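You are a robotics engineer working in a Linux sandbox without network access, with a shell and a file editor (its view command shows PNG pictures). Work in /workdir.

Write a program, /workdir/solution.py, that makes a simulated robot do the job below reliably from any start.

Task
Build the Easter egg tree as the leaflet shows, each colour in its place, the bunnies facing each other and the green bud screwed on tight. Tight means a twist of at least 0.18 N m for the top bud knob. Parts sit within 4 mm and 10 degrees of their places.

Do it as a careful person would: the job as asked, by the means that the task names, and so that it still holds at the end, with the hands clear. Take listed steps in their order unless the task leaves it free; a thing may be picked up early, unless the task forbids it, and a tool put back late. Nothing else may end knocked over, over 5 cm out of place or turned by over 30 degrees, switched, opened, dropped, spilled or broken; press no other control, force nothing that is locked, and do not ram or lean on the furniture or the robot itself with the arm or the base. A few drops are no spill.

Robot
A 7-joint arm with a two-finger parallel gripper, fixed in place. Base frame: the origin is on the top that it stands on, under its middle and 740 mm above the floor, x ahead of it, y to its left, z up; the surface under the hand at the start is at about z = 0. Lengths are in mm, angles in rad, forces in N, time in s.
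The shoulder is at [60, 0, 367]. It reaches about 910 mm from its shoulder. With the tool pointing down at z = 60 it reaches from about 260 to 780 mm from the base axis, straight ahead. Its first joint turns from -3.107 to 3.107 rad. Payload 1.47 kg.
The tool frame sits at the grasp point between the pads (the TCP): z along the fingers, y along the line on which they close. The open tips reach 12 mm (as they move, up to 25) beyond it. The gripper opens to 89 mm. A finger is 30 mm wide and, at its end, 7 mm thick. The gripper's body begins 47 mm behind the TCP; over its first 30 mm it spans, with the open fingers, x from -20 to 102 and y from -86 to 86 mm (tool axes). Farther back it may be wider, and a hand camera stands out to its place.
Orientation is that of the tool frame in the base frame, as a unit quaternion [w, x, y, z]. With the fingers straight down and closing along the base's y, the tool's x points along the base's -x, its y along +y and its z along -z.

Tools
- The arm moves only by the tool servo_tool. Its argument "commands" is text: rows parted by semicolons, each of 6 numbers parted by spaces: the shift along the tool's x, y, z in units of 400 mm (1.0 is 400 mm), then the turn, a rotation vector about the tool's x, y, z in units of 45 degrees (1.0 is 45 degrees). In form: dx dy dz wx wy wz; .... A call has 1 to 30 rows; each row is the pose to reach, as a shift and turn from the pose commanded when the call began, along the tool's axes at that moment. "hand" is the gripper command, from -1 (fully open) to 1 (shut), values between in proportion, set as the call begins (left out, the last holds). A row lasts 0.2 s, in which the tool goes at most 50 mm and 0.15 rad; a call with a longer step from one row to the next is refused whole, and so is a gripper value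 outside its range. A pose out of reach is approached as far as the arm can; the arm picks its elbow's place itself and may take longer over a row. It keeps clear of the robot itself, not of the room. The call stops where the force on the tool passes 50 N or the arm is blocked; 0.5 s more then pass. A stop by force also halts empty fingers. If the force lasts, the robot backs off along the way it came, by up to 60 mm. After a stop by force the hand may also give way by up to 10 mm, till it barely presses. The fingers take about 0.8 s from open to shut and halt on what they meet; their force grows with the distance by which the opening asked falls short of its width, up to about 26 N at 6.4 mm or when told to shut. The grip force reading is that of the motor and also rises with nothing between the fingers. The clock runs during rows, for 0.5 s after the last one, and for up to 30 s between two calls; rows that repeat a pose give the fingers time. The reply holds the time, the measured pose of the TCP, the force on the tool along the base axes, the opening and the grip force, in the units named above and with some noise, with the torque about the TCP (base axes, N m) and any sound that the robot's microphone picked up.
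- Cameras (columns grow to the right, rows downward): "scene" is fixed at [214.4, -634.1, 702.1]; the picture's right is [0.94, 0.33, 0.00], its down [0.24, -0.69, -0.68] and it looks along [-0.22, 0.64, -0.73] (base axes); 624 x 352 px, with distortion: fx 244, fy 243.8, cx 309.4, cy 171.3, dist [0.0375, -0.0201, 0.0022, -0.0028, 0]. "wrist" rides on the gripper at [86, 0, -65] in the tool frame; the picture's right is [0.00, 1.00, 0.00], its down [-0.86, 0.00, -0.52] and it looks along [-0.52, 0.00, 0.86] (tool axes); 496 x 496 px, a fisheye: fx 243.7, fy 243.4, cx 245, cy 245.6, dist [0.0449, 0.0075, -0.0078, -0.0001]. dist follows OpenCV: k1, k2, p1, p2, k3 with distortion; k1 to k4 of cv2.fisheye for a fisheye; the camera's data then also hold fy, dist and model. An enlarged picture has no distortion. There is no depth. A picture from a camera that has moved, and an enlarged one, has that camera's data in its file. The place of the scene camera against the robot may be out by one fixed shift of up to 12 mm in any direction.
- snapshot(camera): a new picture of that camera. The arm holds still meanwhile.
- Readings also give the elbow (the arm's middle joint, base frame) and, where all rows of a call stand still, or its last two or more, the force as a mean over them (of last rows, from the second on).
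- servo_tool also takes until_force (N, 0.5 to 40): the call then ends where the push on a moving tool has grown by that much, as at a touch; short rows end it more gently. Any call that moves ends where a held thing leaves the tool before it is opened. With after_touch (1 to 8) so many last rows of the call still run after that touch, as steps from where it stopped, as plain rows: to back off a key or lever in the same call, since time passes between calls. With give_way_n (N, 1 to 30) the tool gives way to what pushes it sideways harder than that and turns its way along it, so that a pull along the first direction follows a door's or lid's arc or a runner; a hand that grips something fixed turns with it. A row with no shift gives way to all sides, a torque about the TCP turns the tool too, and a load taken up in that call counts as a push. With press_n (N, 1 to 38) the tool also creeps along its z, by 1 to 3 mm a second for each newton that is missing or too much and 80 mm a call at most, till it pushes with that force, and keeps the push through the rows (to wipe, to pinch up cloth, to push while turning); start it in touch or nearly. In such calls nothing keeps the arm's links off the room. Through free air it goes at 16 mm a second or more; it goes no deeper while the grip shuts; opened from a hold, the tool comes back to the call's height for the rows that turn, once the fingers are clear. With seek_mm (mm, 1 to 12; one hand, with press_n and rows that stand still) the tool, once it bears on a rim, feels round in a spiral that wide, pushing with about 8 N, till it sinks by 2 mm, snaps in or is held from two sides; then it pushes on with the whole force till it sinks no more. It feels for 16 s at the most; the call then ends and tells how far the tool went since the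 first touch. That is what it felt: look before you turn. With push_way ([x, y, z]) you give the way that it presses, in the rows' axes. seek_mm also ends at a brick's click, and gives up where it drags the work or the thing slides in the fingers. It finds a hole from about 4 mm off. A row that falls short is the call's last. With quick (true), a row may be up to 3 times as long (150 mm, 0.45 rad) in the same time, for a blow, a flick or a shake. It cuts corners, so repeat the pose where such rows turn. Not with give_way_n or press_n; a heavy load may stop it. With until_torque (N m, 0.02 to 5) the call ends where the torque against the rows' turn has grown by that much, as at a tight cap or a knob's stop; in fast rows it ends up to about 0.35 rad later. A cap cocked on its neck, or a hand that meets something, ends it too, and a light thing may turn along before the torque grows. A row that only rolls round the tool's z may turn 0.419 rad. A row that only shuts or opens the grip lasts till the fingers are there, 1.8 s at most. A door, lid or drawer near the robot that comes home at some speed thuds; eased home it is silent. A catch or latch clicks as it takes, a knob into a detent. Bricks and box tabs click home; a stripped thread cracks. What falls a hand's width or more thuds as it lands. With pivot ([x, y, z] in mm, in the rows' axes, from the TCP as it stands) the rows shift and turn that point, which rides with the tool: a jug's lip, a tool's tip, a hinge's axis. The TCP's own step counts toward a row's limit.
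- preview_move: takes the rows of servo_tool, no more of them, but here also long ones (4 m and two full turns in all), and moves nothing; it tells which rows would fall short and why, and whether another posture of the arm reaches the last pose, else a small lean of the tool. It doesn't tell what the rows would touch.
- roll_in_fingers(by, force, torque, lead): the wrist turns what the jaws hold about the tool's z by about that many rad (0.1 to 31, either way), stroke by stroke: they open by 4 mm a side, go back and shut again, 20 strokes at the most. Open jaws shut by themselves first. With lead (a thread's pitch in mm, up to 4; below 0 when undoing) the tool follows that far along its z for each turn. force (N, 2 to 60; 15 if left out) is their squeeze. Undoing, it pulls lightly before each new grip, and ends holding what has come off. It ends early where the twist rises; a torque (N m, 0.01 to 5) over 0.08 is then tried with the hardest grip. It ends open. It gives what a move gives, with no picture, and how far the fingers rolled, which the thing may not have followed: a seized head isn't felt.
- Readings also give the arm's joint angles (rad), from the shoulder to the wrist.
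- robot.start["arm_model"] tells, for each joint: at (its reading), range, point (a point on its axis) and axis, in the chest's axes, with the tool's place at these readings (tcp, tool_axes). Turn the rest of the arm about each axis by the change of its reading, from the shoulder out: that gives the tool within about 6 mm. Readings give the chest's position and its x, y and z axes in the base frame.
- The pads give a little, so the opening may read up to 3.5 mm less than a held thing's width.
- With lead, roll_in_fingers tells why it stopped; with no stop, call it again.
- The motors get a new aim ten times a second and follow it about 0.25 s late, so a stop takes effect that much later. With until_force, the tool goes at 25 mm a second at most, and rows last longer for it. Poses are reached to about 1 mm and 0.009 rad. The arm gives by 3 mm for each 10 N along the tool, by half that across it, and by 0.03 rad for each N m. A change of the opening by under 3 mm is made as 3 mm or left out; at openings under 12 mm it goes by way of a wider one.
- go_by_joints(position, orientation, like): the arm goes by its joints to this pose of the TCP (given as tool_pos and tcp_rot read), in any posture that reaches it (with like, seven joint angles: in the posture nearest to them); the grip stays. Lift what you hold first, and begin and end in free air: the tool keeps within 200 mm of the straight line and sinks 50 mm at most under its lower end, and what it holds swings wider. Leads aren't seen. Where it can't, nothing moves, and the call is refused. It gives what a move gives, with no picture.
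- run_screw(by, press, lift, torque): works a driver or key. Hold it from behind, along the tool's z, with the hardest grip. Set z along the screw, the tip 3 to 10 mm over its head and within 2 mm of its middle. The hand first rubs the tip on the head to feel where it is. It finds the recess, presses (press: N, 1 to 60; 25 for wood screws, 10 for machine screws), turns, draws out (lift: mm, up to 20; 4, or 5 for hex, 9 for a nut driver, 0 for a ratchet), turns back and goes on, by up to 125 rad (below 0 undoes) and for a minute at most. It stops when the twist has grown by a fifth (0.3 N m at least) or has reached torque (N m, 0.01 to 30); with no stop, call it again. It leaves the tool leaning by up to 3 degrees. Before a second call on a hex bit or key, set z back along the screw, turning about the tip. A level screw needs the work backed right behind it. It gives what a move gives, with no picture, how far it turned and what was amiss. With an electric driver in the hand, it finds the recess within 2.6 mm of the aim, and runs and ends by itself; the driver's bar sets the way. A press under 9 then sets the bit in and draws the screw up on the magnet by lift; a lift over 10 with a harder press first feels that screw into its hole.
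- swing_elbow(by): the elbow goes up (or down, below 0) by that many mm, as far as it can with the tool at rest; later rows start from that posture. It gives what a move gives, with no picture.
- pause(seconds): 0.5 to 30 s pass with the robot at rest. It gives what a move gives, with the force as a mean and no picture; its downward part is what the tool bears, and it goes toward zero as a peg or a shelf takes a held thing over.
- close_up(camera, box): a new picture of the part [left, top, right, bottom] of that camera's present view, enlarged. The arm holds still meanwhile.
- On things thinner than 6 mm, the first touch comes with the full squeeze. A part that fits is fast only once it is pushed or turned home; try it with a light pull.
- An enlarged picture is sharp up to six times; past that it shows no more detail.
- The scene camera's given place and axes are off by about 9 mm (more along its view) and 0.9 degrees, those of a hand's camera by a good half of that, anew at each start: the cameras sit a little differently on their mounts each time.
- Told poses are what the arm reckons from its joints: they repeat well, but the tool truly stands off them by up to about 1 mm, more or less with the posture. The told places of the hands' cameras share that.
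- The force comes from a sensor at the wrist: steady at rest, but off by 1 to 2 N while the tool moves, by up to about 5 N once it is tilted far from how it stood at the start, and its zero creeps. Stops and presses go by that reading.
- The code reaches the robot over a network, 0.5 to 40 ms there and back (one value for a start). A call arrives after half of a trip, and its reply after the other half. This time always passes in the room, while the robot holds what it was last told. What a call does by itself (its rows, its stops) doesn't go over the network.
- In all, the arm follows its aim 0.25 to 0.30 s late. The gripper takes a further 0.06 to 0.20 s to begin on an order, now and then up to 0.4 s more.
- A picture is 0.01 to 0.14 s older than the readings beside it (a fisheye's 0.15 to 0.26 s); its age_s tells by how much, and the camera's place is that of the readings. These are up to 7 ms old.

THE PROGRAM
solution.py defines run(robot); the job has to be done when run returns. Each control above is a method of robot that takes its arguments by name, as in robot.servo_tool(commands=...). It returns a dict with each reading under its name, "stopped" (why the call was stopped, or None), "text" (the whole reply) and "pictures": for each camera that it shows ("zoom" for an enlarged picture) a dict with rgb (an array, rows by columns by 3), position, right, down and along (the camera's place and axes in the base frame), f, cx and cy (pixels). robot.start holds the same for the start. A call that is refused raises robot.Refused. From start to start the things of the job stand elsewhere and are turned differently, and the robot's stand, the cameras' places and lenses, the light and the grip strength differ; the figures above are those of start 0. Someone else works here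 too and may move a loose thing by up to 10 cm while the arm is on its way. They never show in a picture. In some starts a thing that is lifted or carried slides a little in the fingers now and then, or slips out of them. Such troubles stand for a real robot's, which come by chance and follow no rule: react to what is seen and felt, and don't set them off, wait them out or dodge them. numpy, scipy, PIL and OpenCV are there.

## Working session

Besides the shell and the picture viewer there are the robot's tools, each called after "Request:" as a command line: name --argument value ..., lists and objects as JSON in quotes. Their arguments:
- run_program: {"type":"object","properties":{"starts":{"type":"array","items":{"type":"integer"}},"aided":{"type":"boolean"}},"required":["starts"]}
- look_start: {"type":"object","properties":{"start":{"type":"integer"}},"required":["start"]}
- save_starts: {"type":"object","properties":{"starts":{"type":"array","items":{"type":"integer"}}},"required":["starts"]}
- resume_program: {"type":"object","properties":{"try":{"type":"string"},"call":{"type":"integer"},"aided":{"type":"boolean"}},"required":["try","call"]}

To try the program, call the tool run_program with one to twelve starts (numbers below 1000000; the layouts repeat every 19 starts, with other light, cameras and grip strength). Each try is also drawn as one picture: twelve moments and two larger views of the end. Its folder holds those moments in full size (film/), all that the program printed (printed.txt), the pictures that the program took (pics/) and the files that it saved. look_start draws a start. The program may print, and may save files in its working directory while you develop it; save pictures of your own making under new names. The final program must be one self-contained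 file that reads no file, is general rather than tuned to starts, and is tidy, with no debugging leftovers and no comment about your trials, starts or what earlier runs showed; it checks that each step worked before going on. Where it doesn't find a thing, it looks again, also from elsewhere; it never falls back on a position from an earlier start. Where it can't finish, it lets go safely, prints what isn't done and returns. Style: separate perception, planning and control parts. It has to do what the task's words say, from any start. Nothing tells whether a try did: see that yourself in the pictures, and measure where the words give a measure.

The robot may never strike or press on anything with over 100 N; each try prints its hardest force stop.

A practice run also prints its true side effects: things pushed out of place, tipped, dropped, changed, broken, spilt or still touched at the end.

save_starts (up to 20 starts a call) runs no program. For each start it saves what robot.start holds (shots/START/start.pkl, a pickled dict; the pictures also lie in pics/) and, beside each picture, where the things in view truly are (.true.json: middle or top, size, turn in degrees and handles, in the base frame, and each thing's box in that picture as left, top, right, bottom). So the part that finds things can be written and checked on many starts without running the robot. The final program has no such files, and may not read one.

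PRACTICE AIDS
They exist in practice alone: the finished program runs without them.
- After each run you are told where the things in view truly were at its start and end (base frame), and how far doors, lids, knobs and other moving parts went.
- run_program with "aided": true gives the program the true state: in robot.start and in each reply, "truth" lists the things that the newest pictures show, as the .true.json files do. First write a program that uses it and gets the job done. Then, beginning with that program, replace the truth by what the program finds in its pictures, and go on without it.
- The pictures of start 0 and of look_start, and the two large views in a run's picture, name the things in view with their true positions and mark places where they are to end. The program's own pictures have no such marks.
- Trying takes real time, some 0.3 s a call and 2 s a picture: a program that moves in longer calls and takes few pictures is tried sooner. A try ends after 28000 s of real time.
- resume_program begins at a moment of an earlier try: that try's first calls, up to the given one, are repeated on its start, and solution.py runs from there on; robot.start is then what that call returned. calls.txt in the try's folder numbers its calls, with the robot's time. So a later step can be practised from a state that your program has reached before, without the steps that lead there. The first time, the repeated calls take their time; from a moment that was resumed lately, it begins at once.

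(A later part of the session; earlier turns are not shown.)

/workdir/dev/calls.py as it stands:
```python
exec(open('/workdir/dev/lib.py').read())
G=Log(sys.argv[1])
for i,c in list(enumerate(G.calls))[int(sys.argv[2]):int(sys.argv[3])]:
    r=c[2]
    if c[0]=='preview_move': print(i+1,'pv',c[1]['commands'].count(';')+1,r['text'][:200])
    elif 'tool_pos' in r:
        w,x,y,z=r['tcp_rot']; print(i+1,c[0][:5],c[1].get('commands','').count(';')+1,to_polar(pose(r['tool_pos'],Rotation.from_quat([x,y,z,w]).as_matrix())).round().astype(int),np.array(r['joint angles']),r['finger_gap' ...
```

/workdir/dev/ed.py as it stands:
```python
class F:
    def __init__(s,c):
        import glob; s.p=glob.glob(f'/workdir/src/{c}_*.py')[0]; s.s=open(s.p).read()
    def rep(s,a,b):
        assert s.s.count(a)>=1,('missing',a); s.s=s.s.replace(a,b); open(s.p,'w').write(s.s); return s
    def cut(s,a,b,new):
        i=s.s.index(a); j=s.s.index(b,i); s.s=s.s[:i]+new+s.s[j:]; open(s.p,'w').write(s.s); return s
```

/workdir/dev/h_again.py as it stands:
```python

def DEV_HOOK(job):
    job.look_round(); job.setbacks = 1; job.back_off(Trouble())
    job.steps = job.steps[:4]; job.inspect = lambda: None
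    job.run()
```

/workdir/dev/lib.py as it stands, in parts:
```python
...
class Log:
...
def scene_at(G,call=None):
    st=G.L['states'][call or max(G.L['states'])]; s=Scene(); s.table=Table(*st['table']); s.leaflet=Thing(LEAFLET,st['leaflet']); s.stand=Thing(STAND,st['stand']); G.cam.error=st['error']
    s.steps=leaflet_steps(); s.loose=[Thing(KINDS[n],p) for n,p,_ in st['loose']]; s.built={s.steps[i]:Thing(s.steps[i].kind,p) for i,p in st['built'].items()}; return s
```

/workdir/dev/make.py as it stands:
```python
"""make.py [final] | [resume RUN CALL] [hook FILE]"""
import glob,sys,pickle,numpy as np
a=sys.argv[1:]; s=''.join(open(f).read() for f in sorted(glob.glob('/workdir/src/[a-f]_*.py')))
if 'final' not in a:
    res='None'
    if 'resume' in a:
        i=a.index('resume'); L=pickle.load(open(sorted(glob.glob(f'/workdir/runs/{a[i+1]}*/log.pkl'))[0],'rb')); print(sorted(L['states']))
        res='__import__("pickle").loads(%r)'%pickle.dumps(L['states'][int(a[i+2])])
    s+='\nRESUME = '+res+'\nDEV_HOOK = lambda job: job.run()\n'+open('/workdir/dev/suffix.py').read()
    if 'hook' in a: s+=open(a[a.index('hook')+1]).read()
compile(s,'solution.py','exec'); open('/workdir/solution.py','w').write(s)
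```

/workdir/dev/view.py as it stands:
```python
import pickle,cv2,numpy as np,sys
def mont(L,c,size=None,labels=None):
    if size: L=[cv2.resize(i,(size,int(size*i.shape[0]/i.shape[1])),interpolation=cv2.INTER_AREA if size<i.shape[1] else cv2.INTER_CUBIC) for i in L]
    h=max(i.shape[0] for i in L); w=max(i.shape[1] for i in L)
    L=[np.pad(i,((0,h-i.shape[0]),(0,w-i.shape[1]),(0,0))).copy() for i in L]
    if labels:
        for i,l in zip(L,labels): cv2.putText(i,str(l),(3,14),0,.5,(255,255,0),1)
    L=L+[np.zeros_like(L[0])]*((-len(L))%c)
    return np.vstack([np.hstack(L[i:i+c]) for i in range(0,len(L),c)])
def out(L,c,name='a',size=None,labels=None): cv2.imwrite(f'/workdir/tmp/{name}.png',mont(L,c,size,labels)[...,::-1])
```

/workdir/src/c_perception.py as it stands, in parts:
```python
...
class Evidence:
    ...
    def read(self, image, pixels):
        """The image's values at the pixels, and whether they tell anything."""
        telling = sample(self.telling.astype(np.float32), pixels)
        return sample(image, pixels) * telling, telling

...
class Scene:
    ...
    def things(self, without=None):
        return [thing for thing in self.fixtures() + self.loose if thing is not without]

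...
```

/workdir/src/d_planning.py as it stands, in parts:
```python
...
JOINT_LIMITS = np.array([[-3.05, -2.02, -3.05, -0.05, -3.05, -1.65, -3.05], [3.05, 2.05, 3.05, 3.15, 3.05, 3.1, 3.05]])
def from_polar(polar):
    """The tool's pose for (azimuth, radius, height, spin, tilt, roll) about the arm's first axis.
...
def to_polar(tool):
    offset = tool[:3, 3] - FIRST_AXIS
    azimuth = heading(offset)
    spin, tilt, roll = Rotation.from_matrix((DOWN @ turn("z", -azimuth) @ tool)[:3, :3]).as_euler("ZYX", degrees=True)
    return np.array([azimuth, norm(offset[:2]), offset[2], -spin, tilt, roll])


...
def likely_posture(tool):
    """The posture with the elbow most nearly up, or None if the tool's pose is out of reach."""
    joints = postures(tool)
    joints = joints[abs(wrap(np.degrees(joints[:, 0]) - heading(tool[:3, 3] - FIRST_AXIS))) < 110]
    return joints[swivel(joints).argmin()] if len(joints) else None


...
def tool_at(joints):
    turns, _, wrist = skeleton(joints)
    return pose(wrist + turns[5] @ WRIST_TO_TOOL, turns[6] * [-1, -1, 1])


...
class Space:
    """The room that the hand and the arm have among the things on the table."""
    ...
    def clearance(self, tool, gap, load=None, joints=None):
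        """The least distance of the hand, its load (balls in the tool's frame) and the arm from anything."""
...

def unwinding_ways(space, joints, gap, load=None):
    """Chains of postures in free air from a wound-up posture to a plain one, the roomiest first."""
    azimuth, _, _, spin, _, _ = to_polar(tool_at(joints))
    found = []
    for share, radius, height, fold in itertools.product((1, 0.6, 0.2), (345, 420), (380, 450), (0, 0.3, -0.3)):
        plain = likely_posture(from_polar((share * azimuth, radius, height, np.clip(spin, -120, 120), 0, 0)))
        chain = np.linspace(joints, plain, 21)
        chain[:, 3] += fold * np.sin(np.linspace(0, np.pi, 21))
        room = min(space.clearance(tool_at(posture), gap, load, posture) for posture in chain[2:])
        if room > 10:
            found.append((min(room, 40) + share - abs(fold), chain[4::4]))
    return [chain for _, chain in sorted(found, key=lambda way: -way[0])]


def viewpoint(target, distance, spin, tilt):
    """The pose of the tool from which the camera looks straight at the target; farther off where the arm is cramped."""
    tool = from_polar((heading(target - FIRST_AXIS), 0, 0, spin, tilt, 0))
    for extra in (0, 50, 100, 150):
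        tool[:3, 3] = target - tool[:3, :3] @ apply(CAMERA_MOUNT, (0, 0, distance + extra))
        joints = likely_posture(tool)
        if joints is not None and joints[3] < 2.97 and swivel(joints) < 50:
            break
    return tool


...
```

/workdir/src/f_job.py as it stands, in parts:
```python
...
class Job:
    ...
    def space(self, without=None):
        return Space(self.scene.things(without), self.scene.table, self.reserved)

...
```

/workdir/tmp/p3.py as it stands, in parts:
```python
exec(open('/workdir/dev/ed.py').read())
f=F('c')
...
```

Request:
resume_program --try "057_start112" --call 148

```text
start 112: the program ran to its end; ended at 542 s after 284 calls; force stops 0; side effects: none; picture: runs/058_start112/film.png
truly, at the start (base frame, mm): tree stand middle [229.0, 123.0, 97.0], turned -90.0 degrees; short trunk sleeve middle [270.0, 530.0, 11.0], turned 71.0 degrees; long branch middle [319.0, 331.0, 12.0], turned 4.0 degrees; painted egg middle [444.0, -176.0, 21.0], turned 103.0 degrees; painted egg middle [503.0, -15.0, 21.0], turned 87.0 degrees; painted egg middle [223.0, -94.0, 21.0], turned -104.0 degrees; painted egg middle [338.0, -231.0, 21.0], turned 50.0 degrees; long trunk sleeve middle [326.0, 507.0, 25.0], turned 30.0 degrees; medium branch middle [227.0, 602.0, 12.0], turned -163.0 degrees; painted egg middle [447.0, -15.0, 21.0], turned 170.0 degrees; painted egg middle [306.0, -161.0, 21.0], turned 12.0 degrees; long trunk sleeve middle [427.0, 412.0, 25.0], turned -24.0 degrees; short branch middle [300.0, 413.0, 12.0], turned -13.0 degrees; painted egg middle [416.0, -297.0, 21.0], turned -140.0 degrees; painted egg middle [157.0, -374.0, 21.0], turned 25.0 degrees; wooden bunny middle [352.0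, -1.0, 38.0], turned -65.0 degrees
truly, at the end (base frame, mm): tree stand middle [331.0, 129.0, 97.0], turned -77.0 degrees; short trunk sleeve middle [270.0, 530.0, 11.0], turned 71.0 degrees; long branch middle [319.0, 331.0, 12.0], turned 4.0 degrees; painted egg middle [444.0, -176.0, 21.0], turned 103.0 degrees; painted egg middle [503.0, -15.0, 21.0], turned 87.0 degrees; painted egg middle [223.0, -94.0, 21.0], turned -104.0 degrees; painted egg middle [338.0, -231.0, 21.0], turned 50.0 degrees; long trunk sleeve middle [326.0, 507.0, 25.0], turned 30.0 degrees; medium branch middle [227.0, 602.0, 12.0], turned -163.0 degrees; painted egg middle [447.0, -15.0, 21.0], turned 170.0 degrees; painted egg middle [306.0, -161.0, 21.0], turned 12.0 degrees; long trunk sleeve middle [427.0, 412.0, 25.0], turned -24.0 degrees; short branch middle [300.0, 413.0, 12.0], turned -13.0 degrees; painted egg middle [416.0, -297.0, 21.0], turned -140.0 degrees; painted egg middle [157.0, -374.0, 21.0], turned 25.0 degrees; wooden bunny middle [278.0, 209.0, 53.0], turned -78.0 degrees
Setback: something new lies near the brown bunny.
Not done: tightening the bud
284 calls 97 pics 176s (robot 111s)
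```

```bash
cd /workdir; dev/n 058_start112 | cut -c1-200 | head -20; python3 dev/calls.py 058_start112 1 8 | cut -c1-150; python3 dev/make.py resume 057_start112 236 hook dev/h_again.py
```

```text
== 058_start112
[59]  #0 track_stand stand [ 5.3  1.8 -0.2  0.  -0.  -1.7] s0.08 !
[59] LOOKED mount [ -4.5  -3.8 -10.3   0.4   0.4  -0.1] found 4 of 4 []
[187] TROUBLE in take something new lies near the brown bunny
[244] LOOKED mount [ -4.5  -3.8 -10.3   0.4   0.4  -0.1] found 1 of 1 []
[265] SLID brown bunny 2.0 mm 2.3 deg s0.85
2 pv 2 every row is in reach
3 servo 10 [ 21 412 298 -35 -12   0] [ 0.23 -0.02  0.07  2.13  0.12  1.22  0.51] 44.7 [0.4, 0.5, -0.3] 
4 pv 6 every row is in reach
5 servo 22 [ 73 371 365  48  17   0] [ 0.95 -0.51  0.17  2.45  0.38  1.06 -1.18] 44.7 [0.3, 0.5, -0.3] 
6 servo 13 [100 349 400  90  31   0] [ 1.31 -0.35  0.08  2.23  0.53  1.49 -2.04] 44.7 [0.7, 1.9, -0.7] 
7 servo 3 [100 349 400  90  31   0] [ 1.31 -0.35  0.08  2.23  0.53  1.49 -2.04] 88.8 [1.0, 2.0, -0.6] 
[96, 123, 139, 203, 236, 299, 397, 513, 613, 713, 828, 927, 929]
```

Request:
resume_program --try "057_start112" --call 236

```text
start 112: the program ran to its end; ended at 856 s after 726 calls; force stops 0; side effects: et pot1 is still touched; picture: runs/059_start112/film.png
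truly, at the start (base frame, mm): tree stand middle [229.0, 123.0, 97.0], turned -90.0 degrees; short trunk sleeve middle [270.0, 530.0, 11.0], turned 71.0 degrees; long branch middle [319.0, 331.0, 12.0], turned 4.0 degrees; painted egg middle [444.0, -176.0, 21.0], turned 103.0 degrees; painted egg middle [503.0, -15.0, 21.0], turned 87.0 degrees; painted egg middle [223.0, -94.0, 21.0], turned -104.0 degrees; painted egg middle [338.0, -231.0, 21.0], turned 50.0 degrees; long trunk sleeve middle [326.0, 507.0, 25.0], turned 30.0 degrees; medium branch middle [227.0, 602.0, 12.0], turned -163.0 degrees; painted egg middle [447.0, -15.0, 21.0], turned 170.0 degrees; painted egg middle [306.0, -161.0, 21.0], turned 12.0 degrees; long trunk sleeve middle [427.0, 412.0, 25.0], turned -24.0 degrees; short branch middle [300.0, 413.0, 12.0], turned -13.0 degrees; painted egg middle [416.0, -297.0, 21.0], turned -140.0 degrees; painted egg middle [157.0, -374.0, 21.0], turned 25.0 degrees; wooden bunny middle [352.0, -1.0, 38.0], turned -65.0 degrees
truly, at the end (base frame, mm): tree stand middle [254.0, 274.0, 101.0], turned -44.0 degrees; short trunk sleeve middle [270.0, 530.0, 11.0], turned 71.0 degrees; long branch middle [302.0, 386.0, 12.0], turned -18.0 degrees; painted egg middle [444.0, -176.0, 21.0], turned 103.0 degrees; painted egg middle [503.0, -15.0, 21.0], turned 87.0 degrees; painted egg middle [223.0, -94.0, 21.0], turned -104.0 degrees; painted egg middle [338.0, -231.0, 21.0], turned 50.0 degrees; long trunk sleeve middle [326.0, 507.0, 25.0], turned 30.0 degrees; medium branch middle [227.0, 602.0, 12.0], turned -163.0 degrees; painted egg middle [447.0, -15.0, 21.0], turned 170.0 degrees; painted egg middle [306.0, -161.0, 21.0], turned 12.0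 degrees; long trunk sleeve middle [427.0, 412.0, 25.0], turned -24.0 degrees; short branch middle [301.0, 417.0, 12.0], turned -18.0 degrees; painted egg middle [416.0, -297.0, 21.0], turned -140.0 degrees; painted egg middle [157.0, -374.0, 21.0], turned 25.0 degrees; wooden bunny middle [201.0, -244.0, 38.0], turned -59.0 degrees
Setback: the tulip found no way in.
Setback: there is no place to look from.
Setback: there is no place to look from.
Setback: there is no place to look from.
Setback: there is no place to look from.
Setback: there is no place to look from.
Setback: there is no place to look from.
Not done: tulip, white bunny, brown bunny, tightening the bud
725 calls 40 pics 413s (robot 203s)
```

```bash
cd /workdir; dev/n 059_start112 | cut -c1-200 | head -20
```

```text
== 059_start112
[58] LOOKED mount [ -4.5  -3.8 -10.3   0.4   0.4  -0.1] found 3 of 3 []
[58] MOVE STAND [-77.9  45. ] 0.0 !
[75]  #81 track_stand stand [ 0.5  4.7 -0.5  0.   0.3  0.4] s0.59 !
[79] plan tulip  c15.8 hold (0, 0, 23.7) [ 28 444  37 -28  55] [ 46 305  50 120  55] !
[97] CUT 2 of 5 [-2.7 -1.   2.8  1.9 -2.1 -1.3  0. ] !
[99] CUT 0 of 3 [-2.7 -1.1  2.9  1.8 -2.3 -1.3  0.1] !
[104] TROUBLE in command a move was refused: it found no way there; nothing moved
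[114]  #88 track_stand stand [-2.1  1.2 -0.   0.1 -0.1  0.3] s0.64 !
[117]  #91 track_stand stand [-0.1 -0.4  0.2  0.2 -0.1 -0.1] s0.67 !
[156] TROUBLE in insert the tulip found no way in
[162] CUT 7 of 11 [-2.3 -0.6  3.   2.   2.2 -1.1 -0.6] !
[164] CUT 2 of 6 [-2.4 -0.8  2.8  1.7  2.5 -1.2 -0.7] !
[166] CUT 0 of 4 [-2.5 -0.9  2.9  1.7  2.5 -1.2 -0.6] !
[170] CUT 8 of 11 [-2.4 -0.4  2.7  1.6  2.8 -1.4 -1.2] !
[172] CUT 2 of 5 [-2.4 -0.7  2.8  1.8  2.6 -1.1 -0.8] !
[174] CUT 0 of 3 [-2.4 -0.9  2.9  1.7  2.5 -1.1 -0.7] !
[178] CUT 8 of 11 [-2.4 -0.4  2.7  1.6  2.8 -1.4 -1.2] !
[180] CUT 2 of 5 [-2.4 -0.8  2.8  1.7  2.6 -1.1 -0.8] !
[182] CUT 0 of 3 [-2.4 -0.9  2.8  1.7  2.6 -1.1 -0.7] !
```

```bash
cd /workdir; python3 dev/calls.py 059_start112 76 114 | cut -c1-175;  python3 dev/calls.py 059_start112 156 182 | cut -c1-175
```

```text
77 servo 8 [ 54 353 380  -8   0   0] [ 0.13 -0.56  0.66  2.29  0.35  1.33 -0.18] 29.6 [-0.4, -0.4, -0.5] 
78 pv 3 every row is in reach
79 pv 5 every row is in reach
80 servo 3 [ 54 353 380  -8   0   0] [ 0.13 -0.56  0.66  2.29  0.35  1.33 -0.18] 44.7 [-0.3, -0.3, -0.5] 
81 pv 4 every row is in reach
82 servo 14 [ 30 427  99 -29  55   0] [-1.28 -1.07  2.35  2.74  0.44 -0.7   1.08] 44.7 [-1.5, -1.3, -0.6] 
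83 swing 1 [ 30 427  99 -29  55   0] [-1.87 -0.83  2.89  2.64  0.81 -0.99  0.43] 44.7 [-0.9, -1.7, -0.6] 
86 servo 5 [ 29 431  86 -29  55   0] [-1.79 -0.9   2.81  2.61  0.79 -0.95  0.52] 44.7 [-1.5, -1.5, -0.5] 
87 servo 4 [ 30 432  87 -30  55   1] [-1.73 -0.91  2.76  2.62  0.77 -0.92  0.58] 44.7 [-1.7, -1.3, -0.7] 
88 servo 4 [ 30 431  86 -29  55   0] [-1.68 -0.93  2.72  2.63  0.76 -0.89  0.61] 44.7 [-1.2, -1.1, -1.0] 
89 servo 4 [ 30 432  86 -30  55   1] [-1.69 -0.92  2.72  2.63  0.76 -0.89  0.62] 44.7 [-1.5, -1.2, -0.8] 
90 servo 13 [ 28 445  36 -28  55   0] [-1.74 -1.12  2.74  2.5   0.71 -0.92  0.7 ] 44.7 [-1.4, -1.3, -0.7] 
92 servo 3 [ 28 445  36 -28  55   0] [-1.74 -1.12  2.74  2.5   0.71 -0.92  0.7 ] 31.9 [-1.4, -1.1, -0.7] 
93 servo 10 [ 29 435  73 -29  55   0] [-1.69 -0.98  2.72  2.6   0.74 -0.89  0.65] 31.9 [-1.3, -1.3, -1.0] 
95 pv 6 every row is in reach
96 servo 22 [ 43 327  85  96  55  -1] [-2.4  -1.18  2.5   1.95 -1.89 -1.54 -0.12] 31.9 [0.3, 2.3, -0.7] 
97 swing 1 [ 43 327  85  96  55  -1] [-2.71 -1.04  2.84  1.91 -2.13 -1.29  0.04] 31.9 [0.9, 2.2, -1.0] 
98 servo 4 [ 45 316  86 108  55  -1] [-2.55 -1.11  2.74  1.79 -2.2  -1.41 -0.01] 31.9 [0.9, 2.6, -0.9] 
99 swing 1 [ 45 316  86 109  55  -1] [-2.71 -1.07  2.94  1.77 -2.34 -1.31  0.1 ] 31.9 [0.8, 2.5, -0.6] 
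100 pv 2 every row is in reach
101 servo 13 [ 45 345 380 109  31   0] [-2.16 -0.33  2.52  1.73 -2.58 -1.56  0.68] 31.9 [0.3, 1.4, -0.7] 
102 swing 1 [ 45 345 380 109  31   0] [-2.16 -0.33  2.52  1.73 -2.58 -1.56  0.68] 31.9 [0.2, 1.2, -0.9] 
103 go_by 1 [ 53 510 367 116   4 -38] [-1.53 -0.39  1.94  1.85 -2.02 -1.03  0.14] 31.9 [-0.5, 0.8, 0.3] 
104 go_by 1 [ 51 617 465 102 -28 -59] [-0.99 -0.36  1.53  1.96 -1.57 -0.41 -0.34] 31.9 [-1.2, -0.8, -0.5] 
105 go_by 1 [ 48 625 553  84 -37 -70] [-0.62 -0.37  1.23  1.99 -1.26 -0.02 -0.63] 31.9 [-1.5, -1.1, -0.6] 
106 go_by 1 [ 43 587 599  74 -38 -68] [-0.26 -0.39  0.93  2.02 -0.94  0.34 -0.93] 31.9 [-1.4, -0.9, -0.9] 
107 go_by 1 [ 39 523 577  79 -34 -50] [ 0.11 -0.41  0.63  2.05 -0.62  0.72 -1.21] 31.9 [-1.2, -1.1, -1.1] 
108 go_by 1 [ 40 443 509  93 -24 -22] [ 0.46 -0.43  0.35  2.09 -0.29  1.09 -1.51] 31.9 [-0.9, -1.4, -0.4] 
109 go_by 1 [ 51 344 450 102   0   0] [ 0.82 -0.45  0.06  2.12  0.02  1.48 -1.8 ] 31.9 [-0.5, -0.1, -0.6] 
110 pv 4 every row is in reach
111 servo 15 [ 46 307  87 121  55  -1] [ 0.68  0.6  -0.25  2.18  0.68  1.33 -3.01] 31.9 [0.6, 2.9, -1.3] 
112 servo 3 [ 46 306  88 121  55  -1] [ 0.67  0.61 -0.25  2.18  0.68  1.34 -3.01] 31.9 [1.1, 2.8, -1.2] 
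157 servo 4 [ 46 306  61 121  54   0] [ 0.6   0.66 -0.16  2.17  0.66  1.25 -3.  ] 31.9 [1.1, 0.3, -2.5] 
158 servo 8 [ 46 307  87 121  55  -1] [ 0.59  0.6  -0.16  2.19  0.64  1.31 -2.98] 31.9 [0.7, 2.7, -1.5] 
159 pv 11 every row is in reach
160 servo 22 [ 29 342 241  41  55  -1] [ 0.44 -0.47 -0.29  2.95  1.48  0.67 -2.32] 31.9 [-1.0, -0.1, -0.3] 
161 servo 22 [  5 393 241 -74  55   0] [-1.63 -1.    1.95  1.95  3.08 -0.84 -1.4 ] 31.9 [-0.9, 0.3, -1.9] 
162 swing 1 [  5 393 241 -74  55   0] [-2.31 -0.57  2.96  2.05  2.22 -1.12 -0.6 ] 31.9 [-0.7, 0.1, -2.3] 
163 servo 7 [  1 400 212 -91  55   0] [-2.32 -0.85  2.71  1.7   2.59 -1.2  -0.77] 31.9 [0.0, 0.8, -2.4] 
164 swing 1 [  1 400 212 -91  55   0] [-2.38 -0.82  2.8   1.71  2.53 -1.22 -0.72] 31.9 [0.1, 0.9, -2.1] 
165 servo 4 [  1 400 158 -91  55   0] [-2.35 -0.96  2.77  1.67  2.58 -1.14 -0.69] 31.9 [-0.5, 0.9, -2.2] 
166 swing 1 [  1 400 159 -91  55   0] [-2.47 -0.93  2.94  1.68  2.45 -1.19 -0.58] 31.9 [-0.1, 0.9, -2.5] 
167 pv 2 every row is in reach
168 servo 10 [  1 401 380 -91  31   0] [-2.45 -0.38  2.67  1.58  2.77 -1.37 -1.23] 31.9 [-0.5, 0.1, -1.8] 
169 swing 1 [  1 401 380 -91  31   0] [-2.45 -0.38  2.67  1.58  2.77 -1.37 -1.23] 31.9 [-0.5, 0.2, -1.8] 
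170 pv 3 every row is in reach
171 servo 8 [  1 400 198 -91  45   0] [-2.29 -0.79  2.61  1.74  2.74 -1.06 -0.91] 31.9 [-0.6, 0.9, -2.0] 
172 swing 1 [  1 400 198 -91  45   0] [-2.42 -0.74  2.8   1.76  2.61 -1.1  -0.8 ] 31.9 [-0.4, 0.7, -2.1] 
173 servo 4 [  1 400 136 -91  50   0] [-2.36 -0.96  2.75  1.68  2.63 -1.05 -0.72] 31.9 [-0.1, 0.7, -1.8] 
174 swing 1 [  1 401 137 -91  50   0] [-2.42 -0.94  2.85  1.69  2.55 -1.08 -0.65] 31.9 [-0.1, 0.9, -1.8] 
175 pv 2 every row is in reach
176 servo 11 [  1 399 380 -91  31   0] [-2.44 -0.37  2.65  1.59  2.78 -1.36 -1.24] 31.9 [-0.4, 0.3, -1.4] 
177 swing 1 [  1 399 380 -91  31   0] [-2.44 -0.37  2.65  1.59  2.78 -1.36 -1.24] 31.9 [-0.5, 0.5, -1.4] 
178 pv 3 every row is in reach
179 servo 8 [  1 400 198 -91  45   0] [-2.33 -0.78  2.67  1.74  2.7  -1.08 -0.87] 31.9 [-0.2, 0.9, -1.8] 
180 swing 1 [  1 400 198 -91  45   0] [-2.4  -0.75  2.78  1.75  2.62 -1.1  -0.81] 31.9 [-0.2, 0.5, -1.8] 
181 servo 4 [  1 400 137 -91  50   0] [-2.37 -0.95  2.77  1.69  2.62 -1.05 -0.71] 31.9 [-0.5, 0.5, -2.0] 
182 swing 1 [  1 400 138 -91  50   0] [-2.42 -0.94  2.84  1.7   2.56 -1.07 -0.66] 31.9 [0.0, 0.9, -1.6] 
```

```bash
cd /workdir; cat > tmp/e1.py <<'E'
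exec(open('/workdir/dev/ed.py').read())
F('d').cut('def unwinding_ways(','def viewpoint(','''def unwinding_ways(space, joints, gap, load=None):
    """Chains of postures in free air from a wound-up posture to a plain one, the roomiest first.

    Where the straight ways are blocked, they are bent more and more at random.
    """
    azimuth, _, _, spin, _, _ = to_polar(tool_at(joints))
    chance, found = np.random.default_rng(0), []
    for bend in (0, 0.3, 0.5, 0.7, 0.7, 1, 1):
        for share, radius, height, fold in itertools.product((1, 0.6, 0.2), (345, 420), (380, 450), (0, 0.3, -0.3)):
            plain = likely_posture(from_polar((share * azimuth, radius, height, np.clip(spin, -120, 120), 0, 0)))
            bulge = bend * chance.normal(0, [1, 0.6, 0.6, 0.6, 0.6, 0.6, 0]) + [0, 0, 0, fold, 0, 0, 0]
            chain = (np.linspace(joints, plain, 21) + np.outer(np.sin(np.linspace(0, np.pi, 21)), bulge)).clip(*JOINT_LIMITS)
            room = min(space.clearance(tool_at(posture), gap, load, posture) for posture in chain[2:])
            if room > 10:
                found.append((share - abs(fold) - 5 * bend + min(room, 40), chain[4::4]))
        if len(found) >= 4:
            break
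    return [chain for _, chain in sorted(found, key=lambda way: -way[0])]


''')
E
python3 tmp/e1.py; cat > tmp/q.py <<'E'
exec(open('/workdir/dev/lib.py').read())
G=Log('059_start112'); print(sorted(G.L['states'])); s=scene_at(G)
sp=Space(s.things(),s.table)
for j in ([-2.45,-0.38,2.67,1.58,2.77,-1.37,-1.23],[-2.16,-0.33,2.52,1.73,-2.58,-1.56,0.68]):
    t=time.time(); W=unwinding_ways(sp,np.array(j),32); print(len(W),time.time()-t)
    for w in W[:2]:
        for q in w: print('  ',q,to_polar(tool_at(q)).round(),round(sp.clearance(tool_at(q),32,None,q)))
        print()
E
python3 tmp/q.py
```

```text
[1, 58, 75, 725]
11 0.8163061141967773
   [-1.54 -0.47  2.08  1.79  2.18 -0.84 -0.66] [  15.  527.  461. -110.   46.   57.] 55
   [-0.78 -0.53  1.51  1.98  1.6  -0.31 -0.1 ] [  37.  587.  580. -105.   39.   79.] 55
   [-0.28 -0.54  0.97  2.13  1.04  0.21  0.47] [ 44. 567. 596. -86.  25.  66.] 55
   [-0.04 -0.51  0.46  2.24  0.51  0.74  1.03] [ 32. 483. 503. -81.   3.  39.] 55
   [ 0.05 -0.45 -0.03  2.32 -0.01  1.27  1.6 ] [  1. 345. 380. -91.   0.   0.] 55

   [-1.77 -0.31  2.34  1.8   2.35 -0.86 -0.66] [  15.  506.  404. -106.   30.   44.] 55
   [-1.15 -0.28  1.93  1.98  1.88 -0.33 -0.1 ] [  33.  593.  447. -100.   13.   62.] 55
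   [-0.65 -0.29  1.39  2.09  1.32  0.24  0.47] [ 43. 610. 466. -86.  -1.  58.] 55
   [-0.27 -0.35  0.72  2.12  0.68  0.85  1.03] [ 36. 517. 457. -85.  -9.  32.] 55
   [ 0.04 -0.45 -0.03  2.12 -0.01  1.47  1.6 ] [  0. 345. 450. -91.   0.   0.] 55

31 0.37556910514831543
   [-1.58 -0.35  2.02  1.85 -2.06 -0.99  0.16] [ 54. 511. 365. 116.   4. -38.] 55
   [-0.99 -0.38  1.52  1.97 -1.54 -0.43 -0.35] [ 51. 617. 465. 102. -28. -59.] 55
   [-0.41 -0.4   1.02  2.09 -1.03  0.14 -0.87] [ 43. 597. 561.  80. -39. -68.] 55
   [ 0.18 -0.43  0.52  2.2  -0.51  0.71 -1.38] [ 35. 499. 508.  91. -34. -37.] 55
   [ 0.76 -0.45  0.02  2.32  0.01  1.27 -1.9 ] [ 45. 345. 380. 108.   0.  -0.] 55

   [-1.58 -0.35  2.02  1.81 -2.06 -0.95  0.16] [ 53. 528. 378. 116.   0. -39.] 55
   [-0.99 -0.38  1.52  1.89 -1.54 -0.35 -0.35] [ 51. 636. 508.  97. -32. -64.] 55
   [-0.41 -0.4   1.02  1.96 -1.03  0.26 -0.87] [ 43. 602. 623.  73. -40. -74.] 55
   [ 0.18 -0.42  0.52  2.04 -0.51  0.87 -1.38] [ 35. 496. 571.  86. -34. -40.] 55
   [ 0.76 -0.45  0.02  2.12  0.01  1.47 -1.9 ] [ 45. 345. 450. 108.   0.  -0.] 55
```

```bash
cd /workdir; sed -i '/job.steps = job.steps/d' dev/h_again.py; python3 dev/make.py resume 057_start112 236 hook dev/h_again.py
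```

```text
[96, 123, 139, 203, 236, 299, 397, 513, 613, 713, 828, 927, 929]
```

Request:
resume_program --try "057_start112" --call 236

```text
start 112: the program ran to its end; ended at 2028 s after 1162 calls; force stops 0; side effects: none; picture: runs/060_start112/film.png
truly, at the start (base frame, mm): tree stand middle [229.0, 123.0, 97.0], turned -90.0 degrees; short trunk sleeve middle [270.0, 530.0, 11.0], turned 71.0 degrees; long branch middle [319.0, 331.0, 12.0], turned 4.0 degrees; painted egg middle [444.0, -176.0, 21.0], turned 103.0 degrees; painted egg middle [503.0, -15.0, 21.0], turned 87.0 degrees; painted egg middle [223.0, -94.0, 21.0], turned -104.0 degrees; painted egg middle [338.0, -231.0, 21.0], turned 50.0 degrees; long trunk sleeve middle [326.0, 507.0, 25.0], turned 30.0 degrees; medium branch middle [227.0, 602.0, 12.0], turned -163.0 degrees; painted egg middle [447.0, -15.0, 21.0], turned 170.0 degrees; painted egg middle [306.0, -161.0, 21.0], turned 12.0 degrees; long trunk sleeve middle [427.0, 412.0, 25.0], turned -24.0 degrees; short branch middle [300.0, 413.0, 12.0], turned -13.0 degrees; painted egg middle [416.0, -297.0, 21.0], turned -140.0 degrees; painted egg middle [157.0, -374.0, 21.0], turned 25.0 degrees; wooden bunny middle [352.0, -1.0, 38.0], turned -65.0 degrees
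truly, at the end (base frame, mm): tree stand middle [337.0, 93.0, 97.0], turned -56.0 degrees; long branch middle [354.0, 105.0, 56.0], turned -56.0 degrees; painted egg middle [387.0, 55.0, 78.0], turned 62.0 degrees; painted egg middle [321.0, 155.0, 78.0], turned -164.0 degrees; painted egg middle [414.0, 15.0, 78.0], turned -131.0 degrees; painted egg middle [294.0, 194.0, 78.0], turned -172.0 degrees; long trunk sleeve middle [355.0, 104.0, 82.0], turned -11.0 degrees; medium branch middle [354.0, 104.0, 118.0], turned -147.0 degrees; painted egg middle [296.0, 66.0, 140.0], turned -125.0 degrees; painted egg middle [412.0, 143.0, 140.0], turned 91.0 degrees; long trunk sleeve middle [354.0, 105.0, 144.0], turned -65.0 degrees; short branch middle [354.0, 104.0, 180.0], turned -57.0 degrees; painted egg middle [324.0, 151.0, 201.0], turned 14.0 degrees; painted egg middle [385.0, 58.0, 201.0], turned -2.0 degrees; wooden bunny middle [259.0, 150.0, 53.0], turned -56.0 degrees; potted wooden tulip middle [285.0, 110.0, 46.0], turned 65.0 degrees
Setback: no tulip can be brought to its place.
Setback: no tulip can be brought to its place.
Setback: no white bunny is to be seen.
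The tree is built and the bud is tight.
1162 calls 367 pics 1098s (robot 608s)
```

```bash
cd /workdir; dev/n 060_start112 | cut -c1-200 | head -30; python3 dev/make.py
```

```text
== 060_start112
[58] LOOKED mount [ -4.5  -3.8 -10.3   0.4   0.4  -0.1] found 18 of 18 ['bud']
[58] TROUBLE in build no tulip can be brought to its place
[156] LOOKED mount [ -4.5  -3.8 -10.3   0.4   0.4  -0.1] found 18 of 18 ['bud']
[156] TROUBLE in build no tulip can be brought to its place
[265] LOOKED mount [ -4.5  -3.8 -10.3   0.4   0.4  -0.1] found 17 of 18 ['bud']
[265] MOVE STAND [   0. -140.] -12.0 !
[290] PUT DOWN yellow egg
[307]  #352 track_stand stand [ 0.5  7.7  0.3 -0.1 -0.  -0.2] s0.89 !
[311] plan tulip  c14.8 hold (0, 0, 23.7) [ 28 444  37 -28  55] [  6 277  51 102  55] !
[345] TROUBLE in build no white bunny is to be seen
[410] LOOKED mount [ -4.5  -3.8 -10.3   0.4   0.4  -0.1] found 17 of 17 ['bud']
[497] plan short sleeve  c13.9 hold (0, 0, 15) [ 69 566  27 -69  63] [  22  315   50 -108   63] !
[796] feel 7 True [308.1  73.6 132.5] [-0.4, 0.1, 0.1] !
[858]  #627 track_stand stand [ 0.6 -0.2 -0.5  0.   0.   0.5] s0.54 !
[963] CUT 19 of 20 [ 1.5  1.1 -0.1  1.2  0.5  1.7 -2.8] !
[964] CUT 6 of 13 [ 2.   0.5 -0.4  2.3  0.8  0.4 -1.8] !
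[968] SLID bud 0.9 mm 3.8 deg s0.72
[973] PUT DOWN bud
[1013] roll_in_fingers None [354.4 104.6 217.5] 17.104 .
[1020] roll_in_fingers None [354.1 104.3 213.3] 17.802 .
[1027] roll_in_fingers the twist at the wrist rose to the torque asked for [353.8 104.3 216.2] 2.583 .
[1031] roll_in_fingers None [354.6 104.7 217.6] 1.501 .
[1050] twist 0.391 grip 27.1
[1091] branch short branch [ 1.3  0.6 -0.3  0.1 -0.8 -0.8] s0.67 !
[1122] branch short branch [-0.6  0.3 -0.5  0.4  0.8 -0.7] s0.62 !
```

Request:
run_program --starts '[117,118,119,120,121,122,123]'

```text
start 117: the program ran to its end; ended at 1595 s after 1018 calls; force stops 0; side effects: none; picture: runs/061_start117/film.png
truly, at the start (base frame, mm): tree stand middle [249.0, 32.0, 97.0], turned -78.0 degrees; short trunk sleeve middle [321.0, 229.0, 11.0], turned 100.0 degrees; long branch middle [432.0, 109.0, 12.0], turned 83.0 degrees; painted egg middle [401.0, -152.0, 21.0], turned -104.0 degrees; painted egg middle [332.0, -451.0, 21.0], turned 93.0 degrees; painted egg middle [299.0, -166.0, 21.0], turned 178.0 degrees; painted egg middle [288.0, -376.0, 21.0], turned -58.0 degrees; long trunk sleeve middle [289.0, 352.0, 25.0], turned -103.0 degrees; medium branch middle [110.0, 385.0, 12.0], turned -17.0 degrees; painted egg middle [221.0, -376.0, 21.0], turned -24.0 degrees; painted egg middle [156.0, -260.0, 21.0], turned -32.0 degrees; long trunk sleeve middle [121.0, 290.0, 25.0], turned -20.0 degrees; short branch middle [291.0, 291.0, 12.0], turned 3.0 degrees; painted egg middle [238.0, -465.0, 21.0], turned 150.0 degrees; painted egg middle [457.0, -140.0, 21.0], turned -77.0 degrees; wooden bunny middle [399.0, -79.0, 38.0], turned -107.0 degrees
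truly, at the end (base frame, mm): tree stand middle [295.0, 32.0, 97.0], turned -90.0 degrees; short trunk sleeve middle [315.0, 32.0, 34.0], turned -78.0 degrees; long branch middle [315.0, 32.0, 56.0], turned -90.0 degrees; painted egg middle [315.0, 92.0, 78.0], turned 1.0 degrees; painted egg middle [315.0, -27.0, 78.0], turned 33.0 degrees; painted egg middle [315.0, -76.0, 78.0], turned 133.0 degrees; painted egg middle [315.0, 140.0, 78.0], turned 92.0 degrees; long trunk sleeve middle [314.0, 32.0, 82.0], turned 46.0 degrees; medium branch middle [314.0, 32.0, 118.0], turned 179.0 degrees; painted egg middle [245.0, 33.0, 140.0], turned 36.0 degrees; painted egg middle [385.0, 31.0, 140.0], turned 40.0 degrees; long trunk sleeve middle [315.0, 32.0, 144.0], turned -78.0 degrees; short branch middle [315.0, 32.0, 180.0], turned 89.0 degrees; painted egg middle [316.0, 88.0, 201.0], turned -76.0 degrees; painted egg middle [314.0, -23.0, 201.0], turned -139.0 degrees; wooden bunny middle [261.0, 123.0, 53.0], turned -90.0 degrees
The tree is built and the bud is tight.
1018 calls 273 pics 1030s (robot 604s)

start 118: the program ran to its end; ended at 1721 s after 1074 calls; force stops 0; side effects: none; picture: runs/061_start118/film.png
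truly, at the start (base frame, mm): tree stand middle [214.0, -162.0, 97.0], turned -135.0 degrees; short trunk sleeve middle [601.0, 132.0, 11.0], turned -36.0 degrees; long branch middle [390.0, -33.0, 12.0], turned 125.0 degrees; painted egg middle [11.0, -438.0, 21.0], turned 70.0 degrees; painted egg middle [332.0, -464.0, 21.0], turned -55.0 degrees; painted egg middle [358.0, -222.0, 21.0], turned 33.0 degrees; painted egg middle [207.0, -408.0, 21.0], turned -72.0 degrees; long trunk sleeve middle [554.0, -63.0, 25.0], turned 156.0 degrees; medium branch middle [446.0, 47.0, 12.0], turned -42.0 degrees; painted egg middle [-116.0, -329.0, 21.0], turned 11.0 degrees; painted egg middle [60.0, -151.0, 21.0], turned -13.0 degrees; long trunk sleeve middle [428.0, -193.0, 25.0], turned -56.0 degrees; short branch middle [497.0, 156.0, 12.0], turned 19.0 degrees; painted egg middle [262.0, -362.0, 21.0], turned 129.0 degrees; painted egg middle [145.0, -523.0, 21.0], turned 0.0 degrees; wooden bunny middle [122.0, -323.0, 38.0], turned -151.0 degrees
truly, at the end (base frame, mm): tree stand middle [215.0, -163.0, 97.0], turned -135.0 degrees; short trunk sleeve middle [229.0, -178.0, 34.0], turned -141.0 degrees; long branch middle [229.0, -177.0, 56.0], turned 45.0 degrees; painted egg middle [271.0, -136.0, 78.0], turned -169.0 degrees; painted egg middle [186.0, -220.0, 78.0], turned -102.0 degrees; painted egg middle [152.0, -253.0, 78.0], turned -102.0 degrees; painted egg middle [306.0, -101.0, 78.0], turned 31.0 degrees; long trunk sleeve middle [228.0, -178.0, 82.0], turned 110.0 degrees; medium branch middle [229.0, -177.0, 118.0], turned -46.0 degrees; painted egg middle [180.0, -127.0, 140.0], turned 72.0 degrees; painted egg middle [277.0, -227.0,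 140.0], turned 60.0 degrees; long trunk sleeve middle [229.0, -177.0, 144.0], turned -162.0 degrees; short branch middle [229.0, -178.0, 180.0], turned -136.0 degrees; painted egg middle [268.0, -139.0, 201.0], turned -125.0 degrees; painted egg middle [189.0, -217.0, 201.0], turned -60.0 degrees; wooden bunny middle [255.0, -76.0, 53.0], turned -136.0 degrees
Setback: the tulip sits too badly in the hand.
The tree is built and the bud is tight.
1074 calls 304 pics 1184s (robot 694s)

start 119: the program ran to its end; ended at 1257 s after 918 calls; force stops 0; side effects: none; picture: runs/061_start119/film.png
truly, at the start (base frame, mm): tree stand middle [281.0, 113.0, 97.0], turned -96.0 degrees; short trunk sleeve middle [45.0, 449.0, 11.0], turned -121.0 degrees; long branch middle [429.0, 286.0, 12.0], turned 93.0 degrees; painted egg middle [446.0, -30.0, 21.0], turned 77.0 degrees; painted egg middle [379.0, -213.0, 21.0], turned -159.0 degrees; painted egg middle [181.0, -208.0, 21.0], turned -162.0 degrees; painted egg middle [571.0, -15.0, 21.0], turned -22.0 degrees; long trunk sleeve middle [37.0, 232.0, 25.0], turned -177.0 degrees; medium branch middle [299.0, 400.0, 12.0], turned -4.0 degrees; painted egg middle [354.0, -296.0, 21.0], turned -69.0 degrees; painted egg middle [336.0, -131.0, 21.0], turned 88.0 degrees; long trunk sleeve middle [417.0, 480.0, 25.0], turned -29.0 degrees; short branch middle [258.0, 329.0, 12.0], turned -13.0 degrees; painted egg middle [227.0, -77.0, 21.0], turned 129.0 degrees; painted egg middle [514.0, -217.0, 21.0], turned -19.0 degrees; wooden bunny middle [383.0, -5.0, 38.0], turned -102.0 degrees
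truly, at the end (base frame, mm): tree stand middle [281.0, 113.0, 97.0], turned -96.0 degrees; short trunk sleeve middle [45.0, 449.0, 11.0], turned -121.0 degrees; long branch middle [429.0, 286.0, 12.0], turned 93.0 degrees; painted egg middle [446.0, -30.0, 21.0], turned 77.0 degrees; painted egg middle [379.0, -213.0, 21.0], turned -159.0 degrees; painted egg middle [181.0, -208.0, 21.0], turned -162.0 degrees; painted egg middle [571.0, -15.0, 21.0], turned -22.0 degrees; long trunk sleeve middle [37.0, 232.0, 25.0], turned -177.0 degrees; medium branch middle [299.0, 400.0, 12.0], turned -4.0 degrees; painted egg middle [354.0, -296.0, 21.0], turned -69.0 degrees; painted egg middle [336.0, -131.0, 21.0], turned 88.0 degrees; long trunk sleeve middle [417.0, 480.0, 25.0], turned -29.0 degrees; short branch middle [258.0, 329.0, 12.0], turned -13.0 degrees; painted egg middle [227.0, -77.0, 21.0], turned 129.0 degrees; painted egg middle [514.0, -217.0, 21.0], turned -19.0 degrees; wooden bunny middle [383.0, -5.0, 38.0], turned -102.0 degrees
Setback: the tulip has slipped out of the hand.
Setback: no tulip is to be seen.
Setback: no tulip is to be seen.
Setback: no tulip is to be seen.
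Setback: no tulip is to be seen.
Setback: no tulip is to be seen.
Setback: no tulip is to be seen.
Setback: no tulip is to be seen.
Not done: tulip, white bunny, brown bunny, short sleeve, long branch, pink egg, pink egg, blue egg, blue egg, long sleeve, medium branch, yellow egg, yellow egg, long sleeve, short branch, bud, purple egg, purple egg, tightening the bud
918 calls 409 pics 1347s (robot 390s)

start 120: the program ran to its end; ended at 1530 s after 964 calls; force stops 0; side effects: none; picture: runs/061_start120/film.png
truly, at the start (base frame, mm): tree stand middle [288.0, 30.0, 97.0], turned -102.0 degrees; short trunk sleeve middle [384.0, 519.0, 11.0], turned 168.0 degrees; long branch middle [280.0, 218.0, 12.0], turned -2.0 degrees; painted egg middle [347.0, -218.0, 21.0], turned -162.0 degrees; painted egg middle [507.0, -322.0, 21.0], turned -30.0 degrees; painted egg middle [162.0, -117.0, 21.0], turned -98.0 degrees; painted egg middle [543.0, -12.0, 21.0], turned -115.0 degrees; long trunk sleeve middle [397.0, 308.0, 25.0], turned -28.0 degrees; medium branch middle [216.0, 286.0, 12.0], turned -175.0 degrees; painted egg middle [280.0, -376.0, 21.0], turned 92.0 degrees; painted egg middle [200.0, -384.0, 21.0], turned 68.0 degrees; long trunk sleeve middle [338.0, 369.0, 25.0], turned -81.0 degrees; short branch middle [199.0, 400.0, 12.0], turned 12.0 degrees; painted egg middle [67.0, -177.0, 21.0], turned -68.0 degrees; painted egg middle [196.0, -526.0, 21.0], turned 34.0 degrees; wooden bunny middle [407.0, -203.0, 38.0], turned -109.0 degrees
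truly, at the end (base frame, mm): tree stand middle [288.0, 30.0, 97.0], turned -102.0 degrees; short trunk sleeve middle [308.0, 25.0, 34.0], turned -70.0 degrees; long branch middle [307.0, 26.0, 56.0], turned 77.0 degrees; painted egg middle [321.0, 84.0, 78.0], turned -39.0 degrees; painted egg middle [294.0, -33.0, 78.0], turned -103.0 degrees; painted egg middle [284.0, -79.0, 78.0], turned -157.0 degrees; painted egg middle [331.0, 132.0, 78.0], turned 54.0 degrees; long trunk sleeve middle [308.0, 26.0, 144.0], turned -75.0 degrees; medium branch middle [307.0, 26.0, 118.0], turned 167.0 degrees; painted egg middle [240.0, 42.0, 140.0], turned 153.0 degrees; painted egg middle [376.0, 10.0, 139.0], turned 114.0 degrees; long trunk sleeve middle [308.0, 25.0, 82.0], turned -139.0 degrees; short branch middle [308.0, 26.0, 180.0], turned 76.0 degrees; painted egg middle [321.0, 80.0, 201.0], turned 97.0 degrees; painted egg middle [295.0, -29.0, 201.0], turned -115.0 degrees; wooden bunny middle [275.0, 126.0, 53.0], turned -103.0 degrees
The tree is built and the bud is tight.
964 calls 263 pics 1001s (robot 581s)

start 121: the program ran to its end; ended at 1721 s after 1162 calls; force stops 0; side effects: none; picture: runs/061_start121/film.png
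truly, at the start (base frame, mm): tree stand middle [343.0, 124.0, 97.0], turned -87.0 degrees; short trunk sleeve middle [288.0, 563.0, 11.0], turned -84.0 degrees; long branch middle [310.0, 338.0, 12.0], turned 175.0 degrees; painted egg middle [316.0, -268.0, 21.0], turned 131.0 degrees; painted egg middle [323.0, -83.0, 21.0], turned 64.0 degrees; painted egg middle [375.0, -349.0, 21.0], turned -152.0 degrees; long trunk sleeve middle [52.0, 421.0, 25.0], turned -140.0 degrees; medium branch middle [217.0, 424.0, 12.0], turned -161.0 degrees; painted egg middle [392.0, -281.0, 21.0], turned -148.0 degrees; painted egg middle [487.0, -55.0, 21.0], turned 149.0 degrees; long trunk sleeve middle [440.0, 454.0, 25.0], turned -153.0 degrees; short branch middle [173.0, 593.0, 12.0], turned 2.0 degrees; painted egg middle [153.0, 52.0, 21.0], turned 74.0 degrees; painted egg middle [201.0, -185.0, 21.0], turned -22.0 degrees; wooden bunny middle [382.0, -54.0, 38.0], turned -101.0 degrees; potted wooden tulip middle [473.0, -154.0, 31.0], turned -68.0 degrees
truly, at the end (base frame, mm): tree stand middle [344.0, 124.0, 97.0], turned -87.0 degrees; short trunk sleeve middle [363.0, 125.0, 34.0], turned -80.0 degrees; long branch middle [364.0, 125.0, 56.0], turned -87.0 degrees; painted egg middle [366.0, 65.0, 78.0], turned 18.0 degrees; painted egg middle [361.0, 185.0, 78.0], turned -91.0 degrees; painted egg middle [369.0, 17.0, 78.0], turned 6.0 degrees; painted egg middle [358.0, 233.0, 78.0], turned -29.0 degrees; long trunk sleeve middle [364.0, 125.0, 144.0], turned 111.0 degrees; medium branch middle [363.0, 125.0, 118.0], turned -178.0 degrees; painted egg middle [293.0, 122.0, 140.0], turned -116.0 degrees; painted egg middle [433.0, 128.0, 139.0],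 turned 167.0 degrees; long trunk sleeve middle [364.0, 125.0, 82.0], turned 165.0 degrees; short branch middle [364.0, 125.0, 180.0], turned 92.0 degrees; painted egg middle [365.0, 69.0, 201.0], turned 1.0 degrees; painted egg middle [362.0, 181.0, 201.0], turned 159.0 degrees; wooden bunny middle [305.0, 212.0, 53.0], turned -87.0 degrees
Setback: the long sleeve is stuck on its way home.
Setback: the bud is not where it was.
The tree is built and the bud is tight.
1162 calls 342 pics 1168s (robot 654s)

start 122: the program ran to its end; ended at 1439 s after 961 calls; force stops 0; side effects: none; picture: runs/061_start122/film.png
truly, at the start (base frame, mm): tree stand middle [257.0, 323.0, 97.0], turned -90.0 degrees; short trunk sleeve middle [131.0, 621.0, 11.0], turned 82.0 degrees; long branch middle [247.0, 549.0, 12.0], turned -2.0 degrees; painted egg middle [338.0, -39.0, 21.0], turned -2.0 degrees; painted egg middle [349.0, -181.0, 21.0], turned 81.0 degrees; painted egg middle [283.0, -31.0, 21.0], turned 151.0 degrees; painted egg middle [299.0, 48.0, 21.0], turned 27.0 degrees; long trunk sleeve middle [352.0, 628.0, 25.0], turned -77.0 degrees; medium branch middle [142.0, 767.0, 12.0], turned -89.0 degrees; painted egg middle [191.0, 126.0, 21.0], turned -137.0 degrees; painted egg middle [399.0, 256.0, 21.0], turned -59.0 degrees; long trunk sleeve middle [448.0, 584.0, 25.0], turned -17.0 degrees; short branch middle [380.0, 377.0, 12.0], turned -90.0 degrees; painted egg middle [457.0, 44.0, 21.0], turned -152.0 degrees; painted egg middle [222.0, -70.0, 21.0], turned 38.0 degrees; wooden bunny middle [405.0, 82.0, 38.0], turned -86.0 degrees
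truly, at the end (base frame, mm): tree stand middle [258.0, 323.0, 97.0], turned -90.0 degrees; short trunk sleeve middle [278.0, 323.0, 34.0], turned -173.0 degrees; long branch middle [277.0, 324.0, 56.0], turned 90.0 degrees; painted egg middle [278.0, 264.0, 78.0], turned -61.0 degrees; painted egg middle [278.0, 383.0, 78.0], turned -174.0 degrees; painted egg middle [277.0, 215.0, 78.0], turned 119.0 degrees; painted egg middle [278.0, 432.0, 78.0], turned 116.0 degrees; long trunk sleeve middle [278.0, 323.0, 82.0], turned 103.0 degrees; medium branch middle [277.0, 324.0, 118.0], turned 180.0 degrees; painted egg middle [347.0, 323.0, 140.0], turned -121.0 degrees; painted egg middle [207.0, 324.0, 140.0], turned 107.0 degrees; long trunk sleeve middle [278.0, 324.0, 144.0], turned -80.0 degrees; short branch middle [278.0, 324.0, 180.0], turned -91.0 degrees; painted egg middle [278.0, 379.0, 201.0], turned -77.0 degrees; painted egg middle [277.0, 268.0, 201.0], turned 8.0 degrees; wooden bunny middle [224.0, 415.0, 53.0], turned -90.0 degrees
The tree is built and the bud is tight.
957 calls 262 pics 990s (robot 546s)

start 123: the program ran to its end; ended at 1825 s after 1196 calls; force stops 0; side effects: none; picture: runs/061_start123/film.png
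truly, at the start (base frame, mm): tree stand middle [278.0, 195.0, 97.0], turned -123.0 degrees; short trunk sleeve middle [41.0, 406.0, 11.0], turned -108.0 degrees; long branch middle [408.0, 503.0, 12.0], turned 91.0 degrees; painted egg middle [361.0, -100.0, 21.0], turned 77.0 degrees; painted egg middle [140.0, -261.0, 21.0], turned 96.0 degrees; painted egg middle [424.0, -118.0, 21.0], turned 109.0 degrees; painted egg middle [176.0, -170.0, 21.0], turned 64.0 degrees; long trunk sleeve middle [81.0, 499.0, 25.0], turned 128.0 degrees; medium branch middle [265.0, 525.0, 12.0], turned 6.0 degrees; painted egg middle [201.0, -17.0, 21.0], turned -26.0 degrees; painted egg middle [419.0, -220.0, 21.0], turned -99.0 degrees; long trunk sleeve middle [160.0, 391.0, 25.0], turned -84.0 degrees; short branch middle [221.0, 653.0, 12.0], turned 112.0 degrees; painted egg middle [252.0, -143.0, 21.0], turned 66.0 degrees; painted egg middle [416.0, -24.0, 21.0], turned -94.0 degrees; wooden bunny middle [294.0, -45.0, 38.0], turned -108.0 degrees
truly, at the end (base frame, mm): tree stand middle [310.0, 226.0, 97.0], turned -111.0 degrees; short trunk sleeve middle [328.0, 220.0, 34.0], turned -159.0 degrees; long branch middle [328.0, 219.0, 56.0], turned -111.0 degrees; painted egg middle [350.0, 275.0, 78.0], turned 145.0 degrees; painted egg middle [307.0, 163.0, 78.0], turned 71.0 degrees; painted egg middle [367.0, 320.0, 78.0], turned 176.0 degrees; painted egg middle [290.0, 119.0, 78.0], turned 99.0 degrees; long trunk sleeve middle [328.0, 219.0, 144.0], turned 129.0 degrees; medium branch middle [328.0, 219.0, 118.0], turned -21.0 degrees; painted egg middle [393.0, 194.0, 139.0], turned -62.0 degrees; painted egg middle [264.0, 245.0, 140.0], turned 89.0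 degrees; long trunk sleeve middle [328.0, 219.0, 82.0], turned 74.0 degrees; short branch middle [329.0, 219.0, 180.0], turned 68.0 degrees; painted egg middle [308.0, 168.0, 201.0], turned -2.0 degrees; painted egg middle [349.0, 271.0, 201.0], turned -11.0 degrees; wooden bunny middle [310.0, 323.0, 53.0], turned -111.0 degrees
Setback: the blue egg is not where it was.
Setback: the long sleeve has moved.
Setback: the bud has slipped out of the hand.
The tree is built and the bud is tight.
1196 calls 343 pics 1225s (robot 682s)
```

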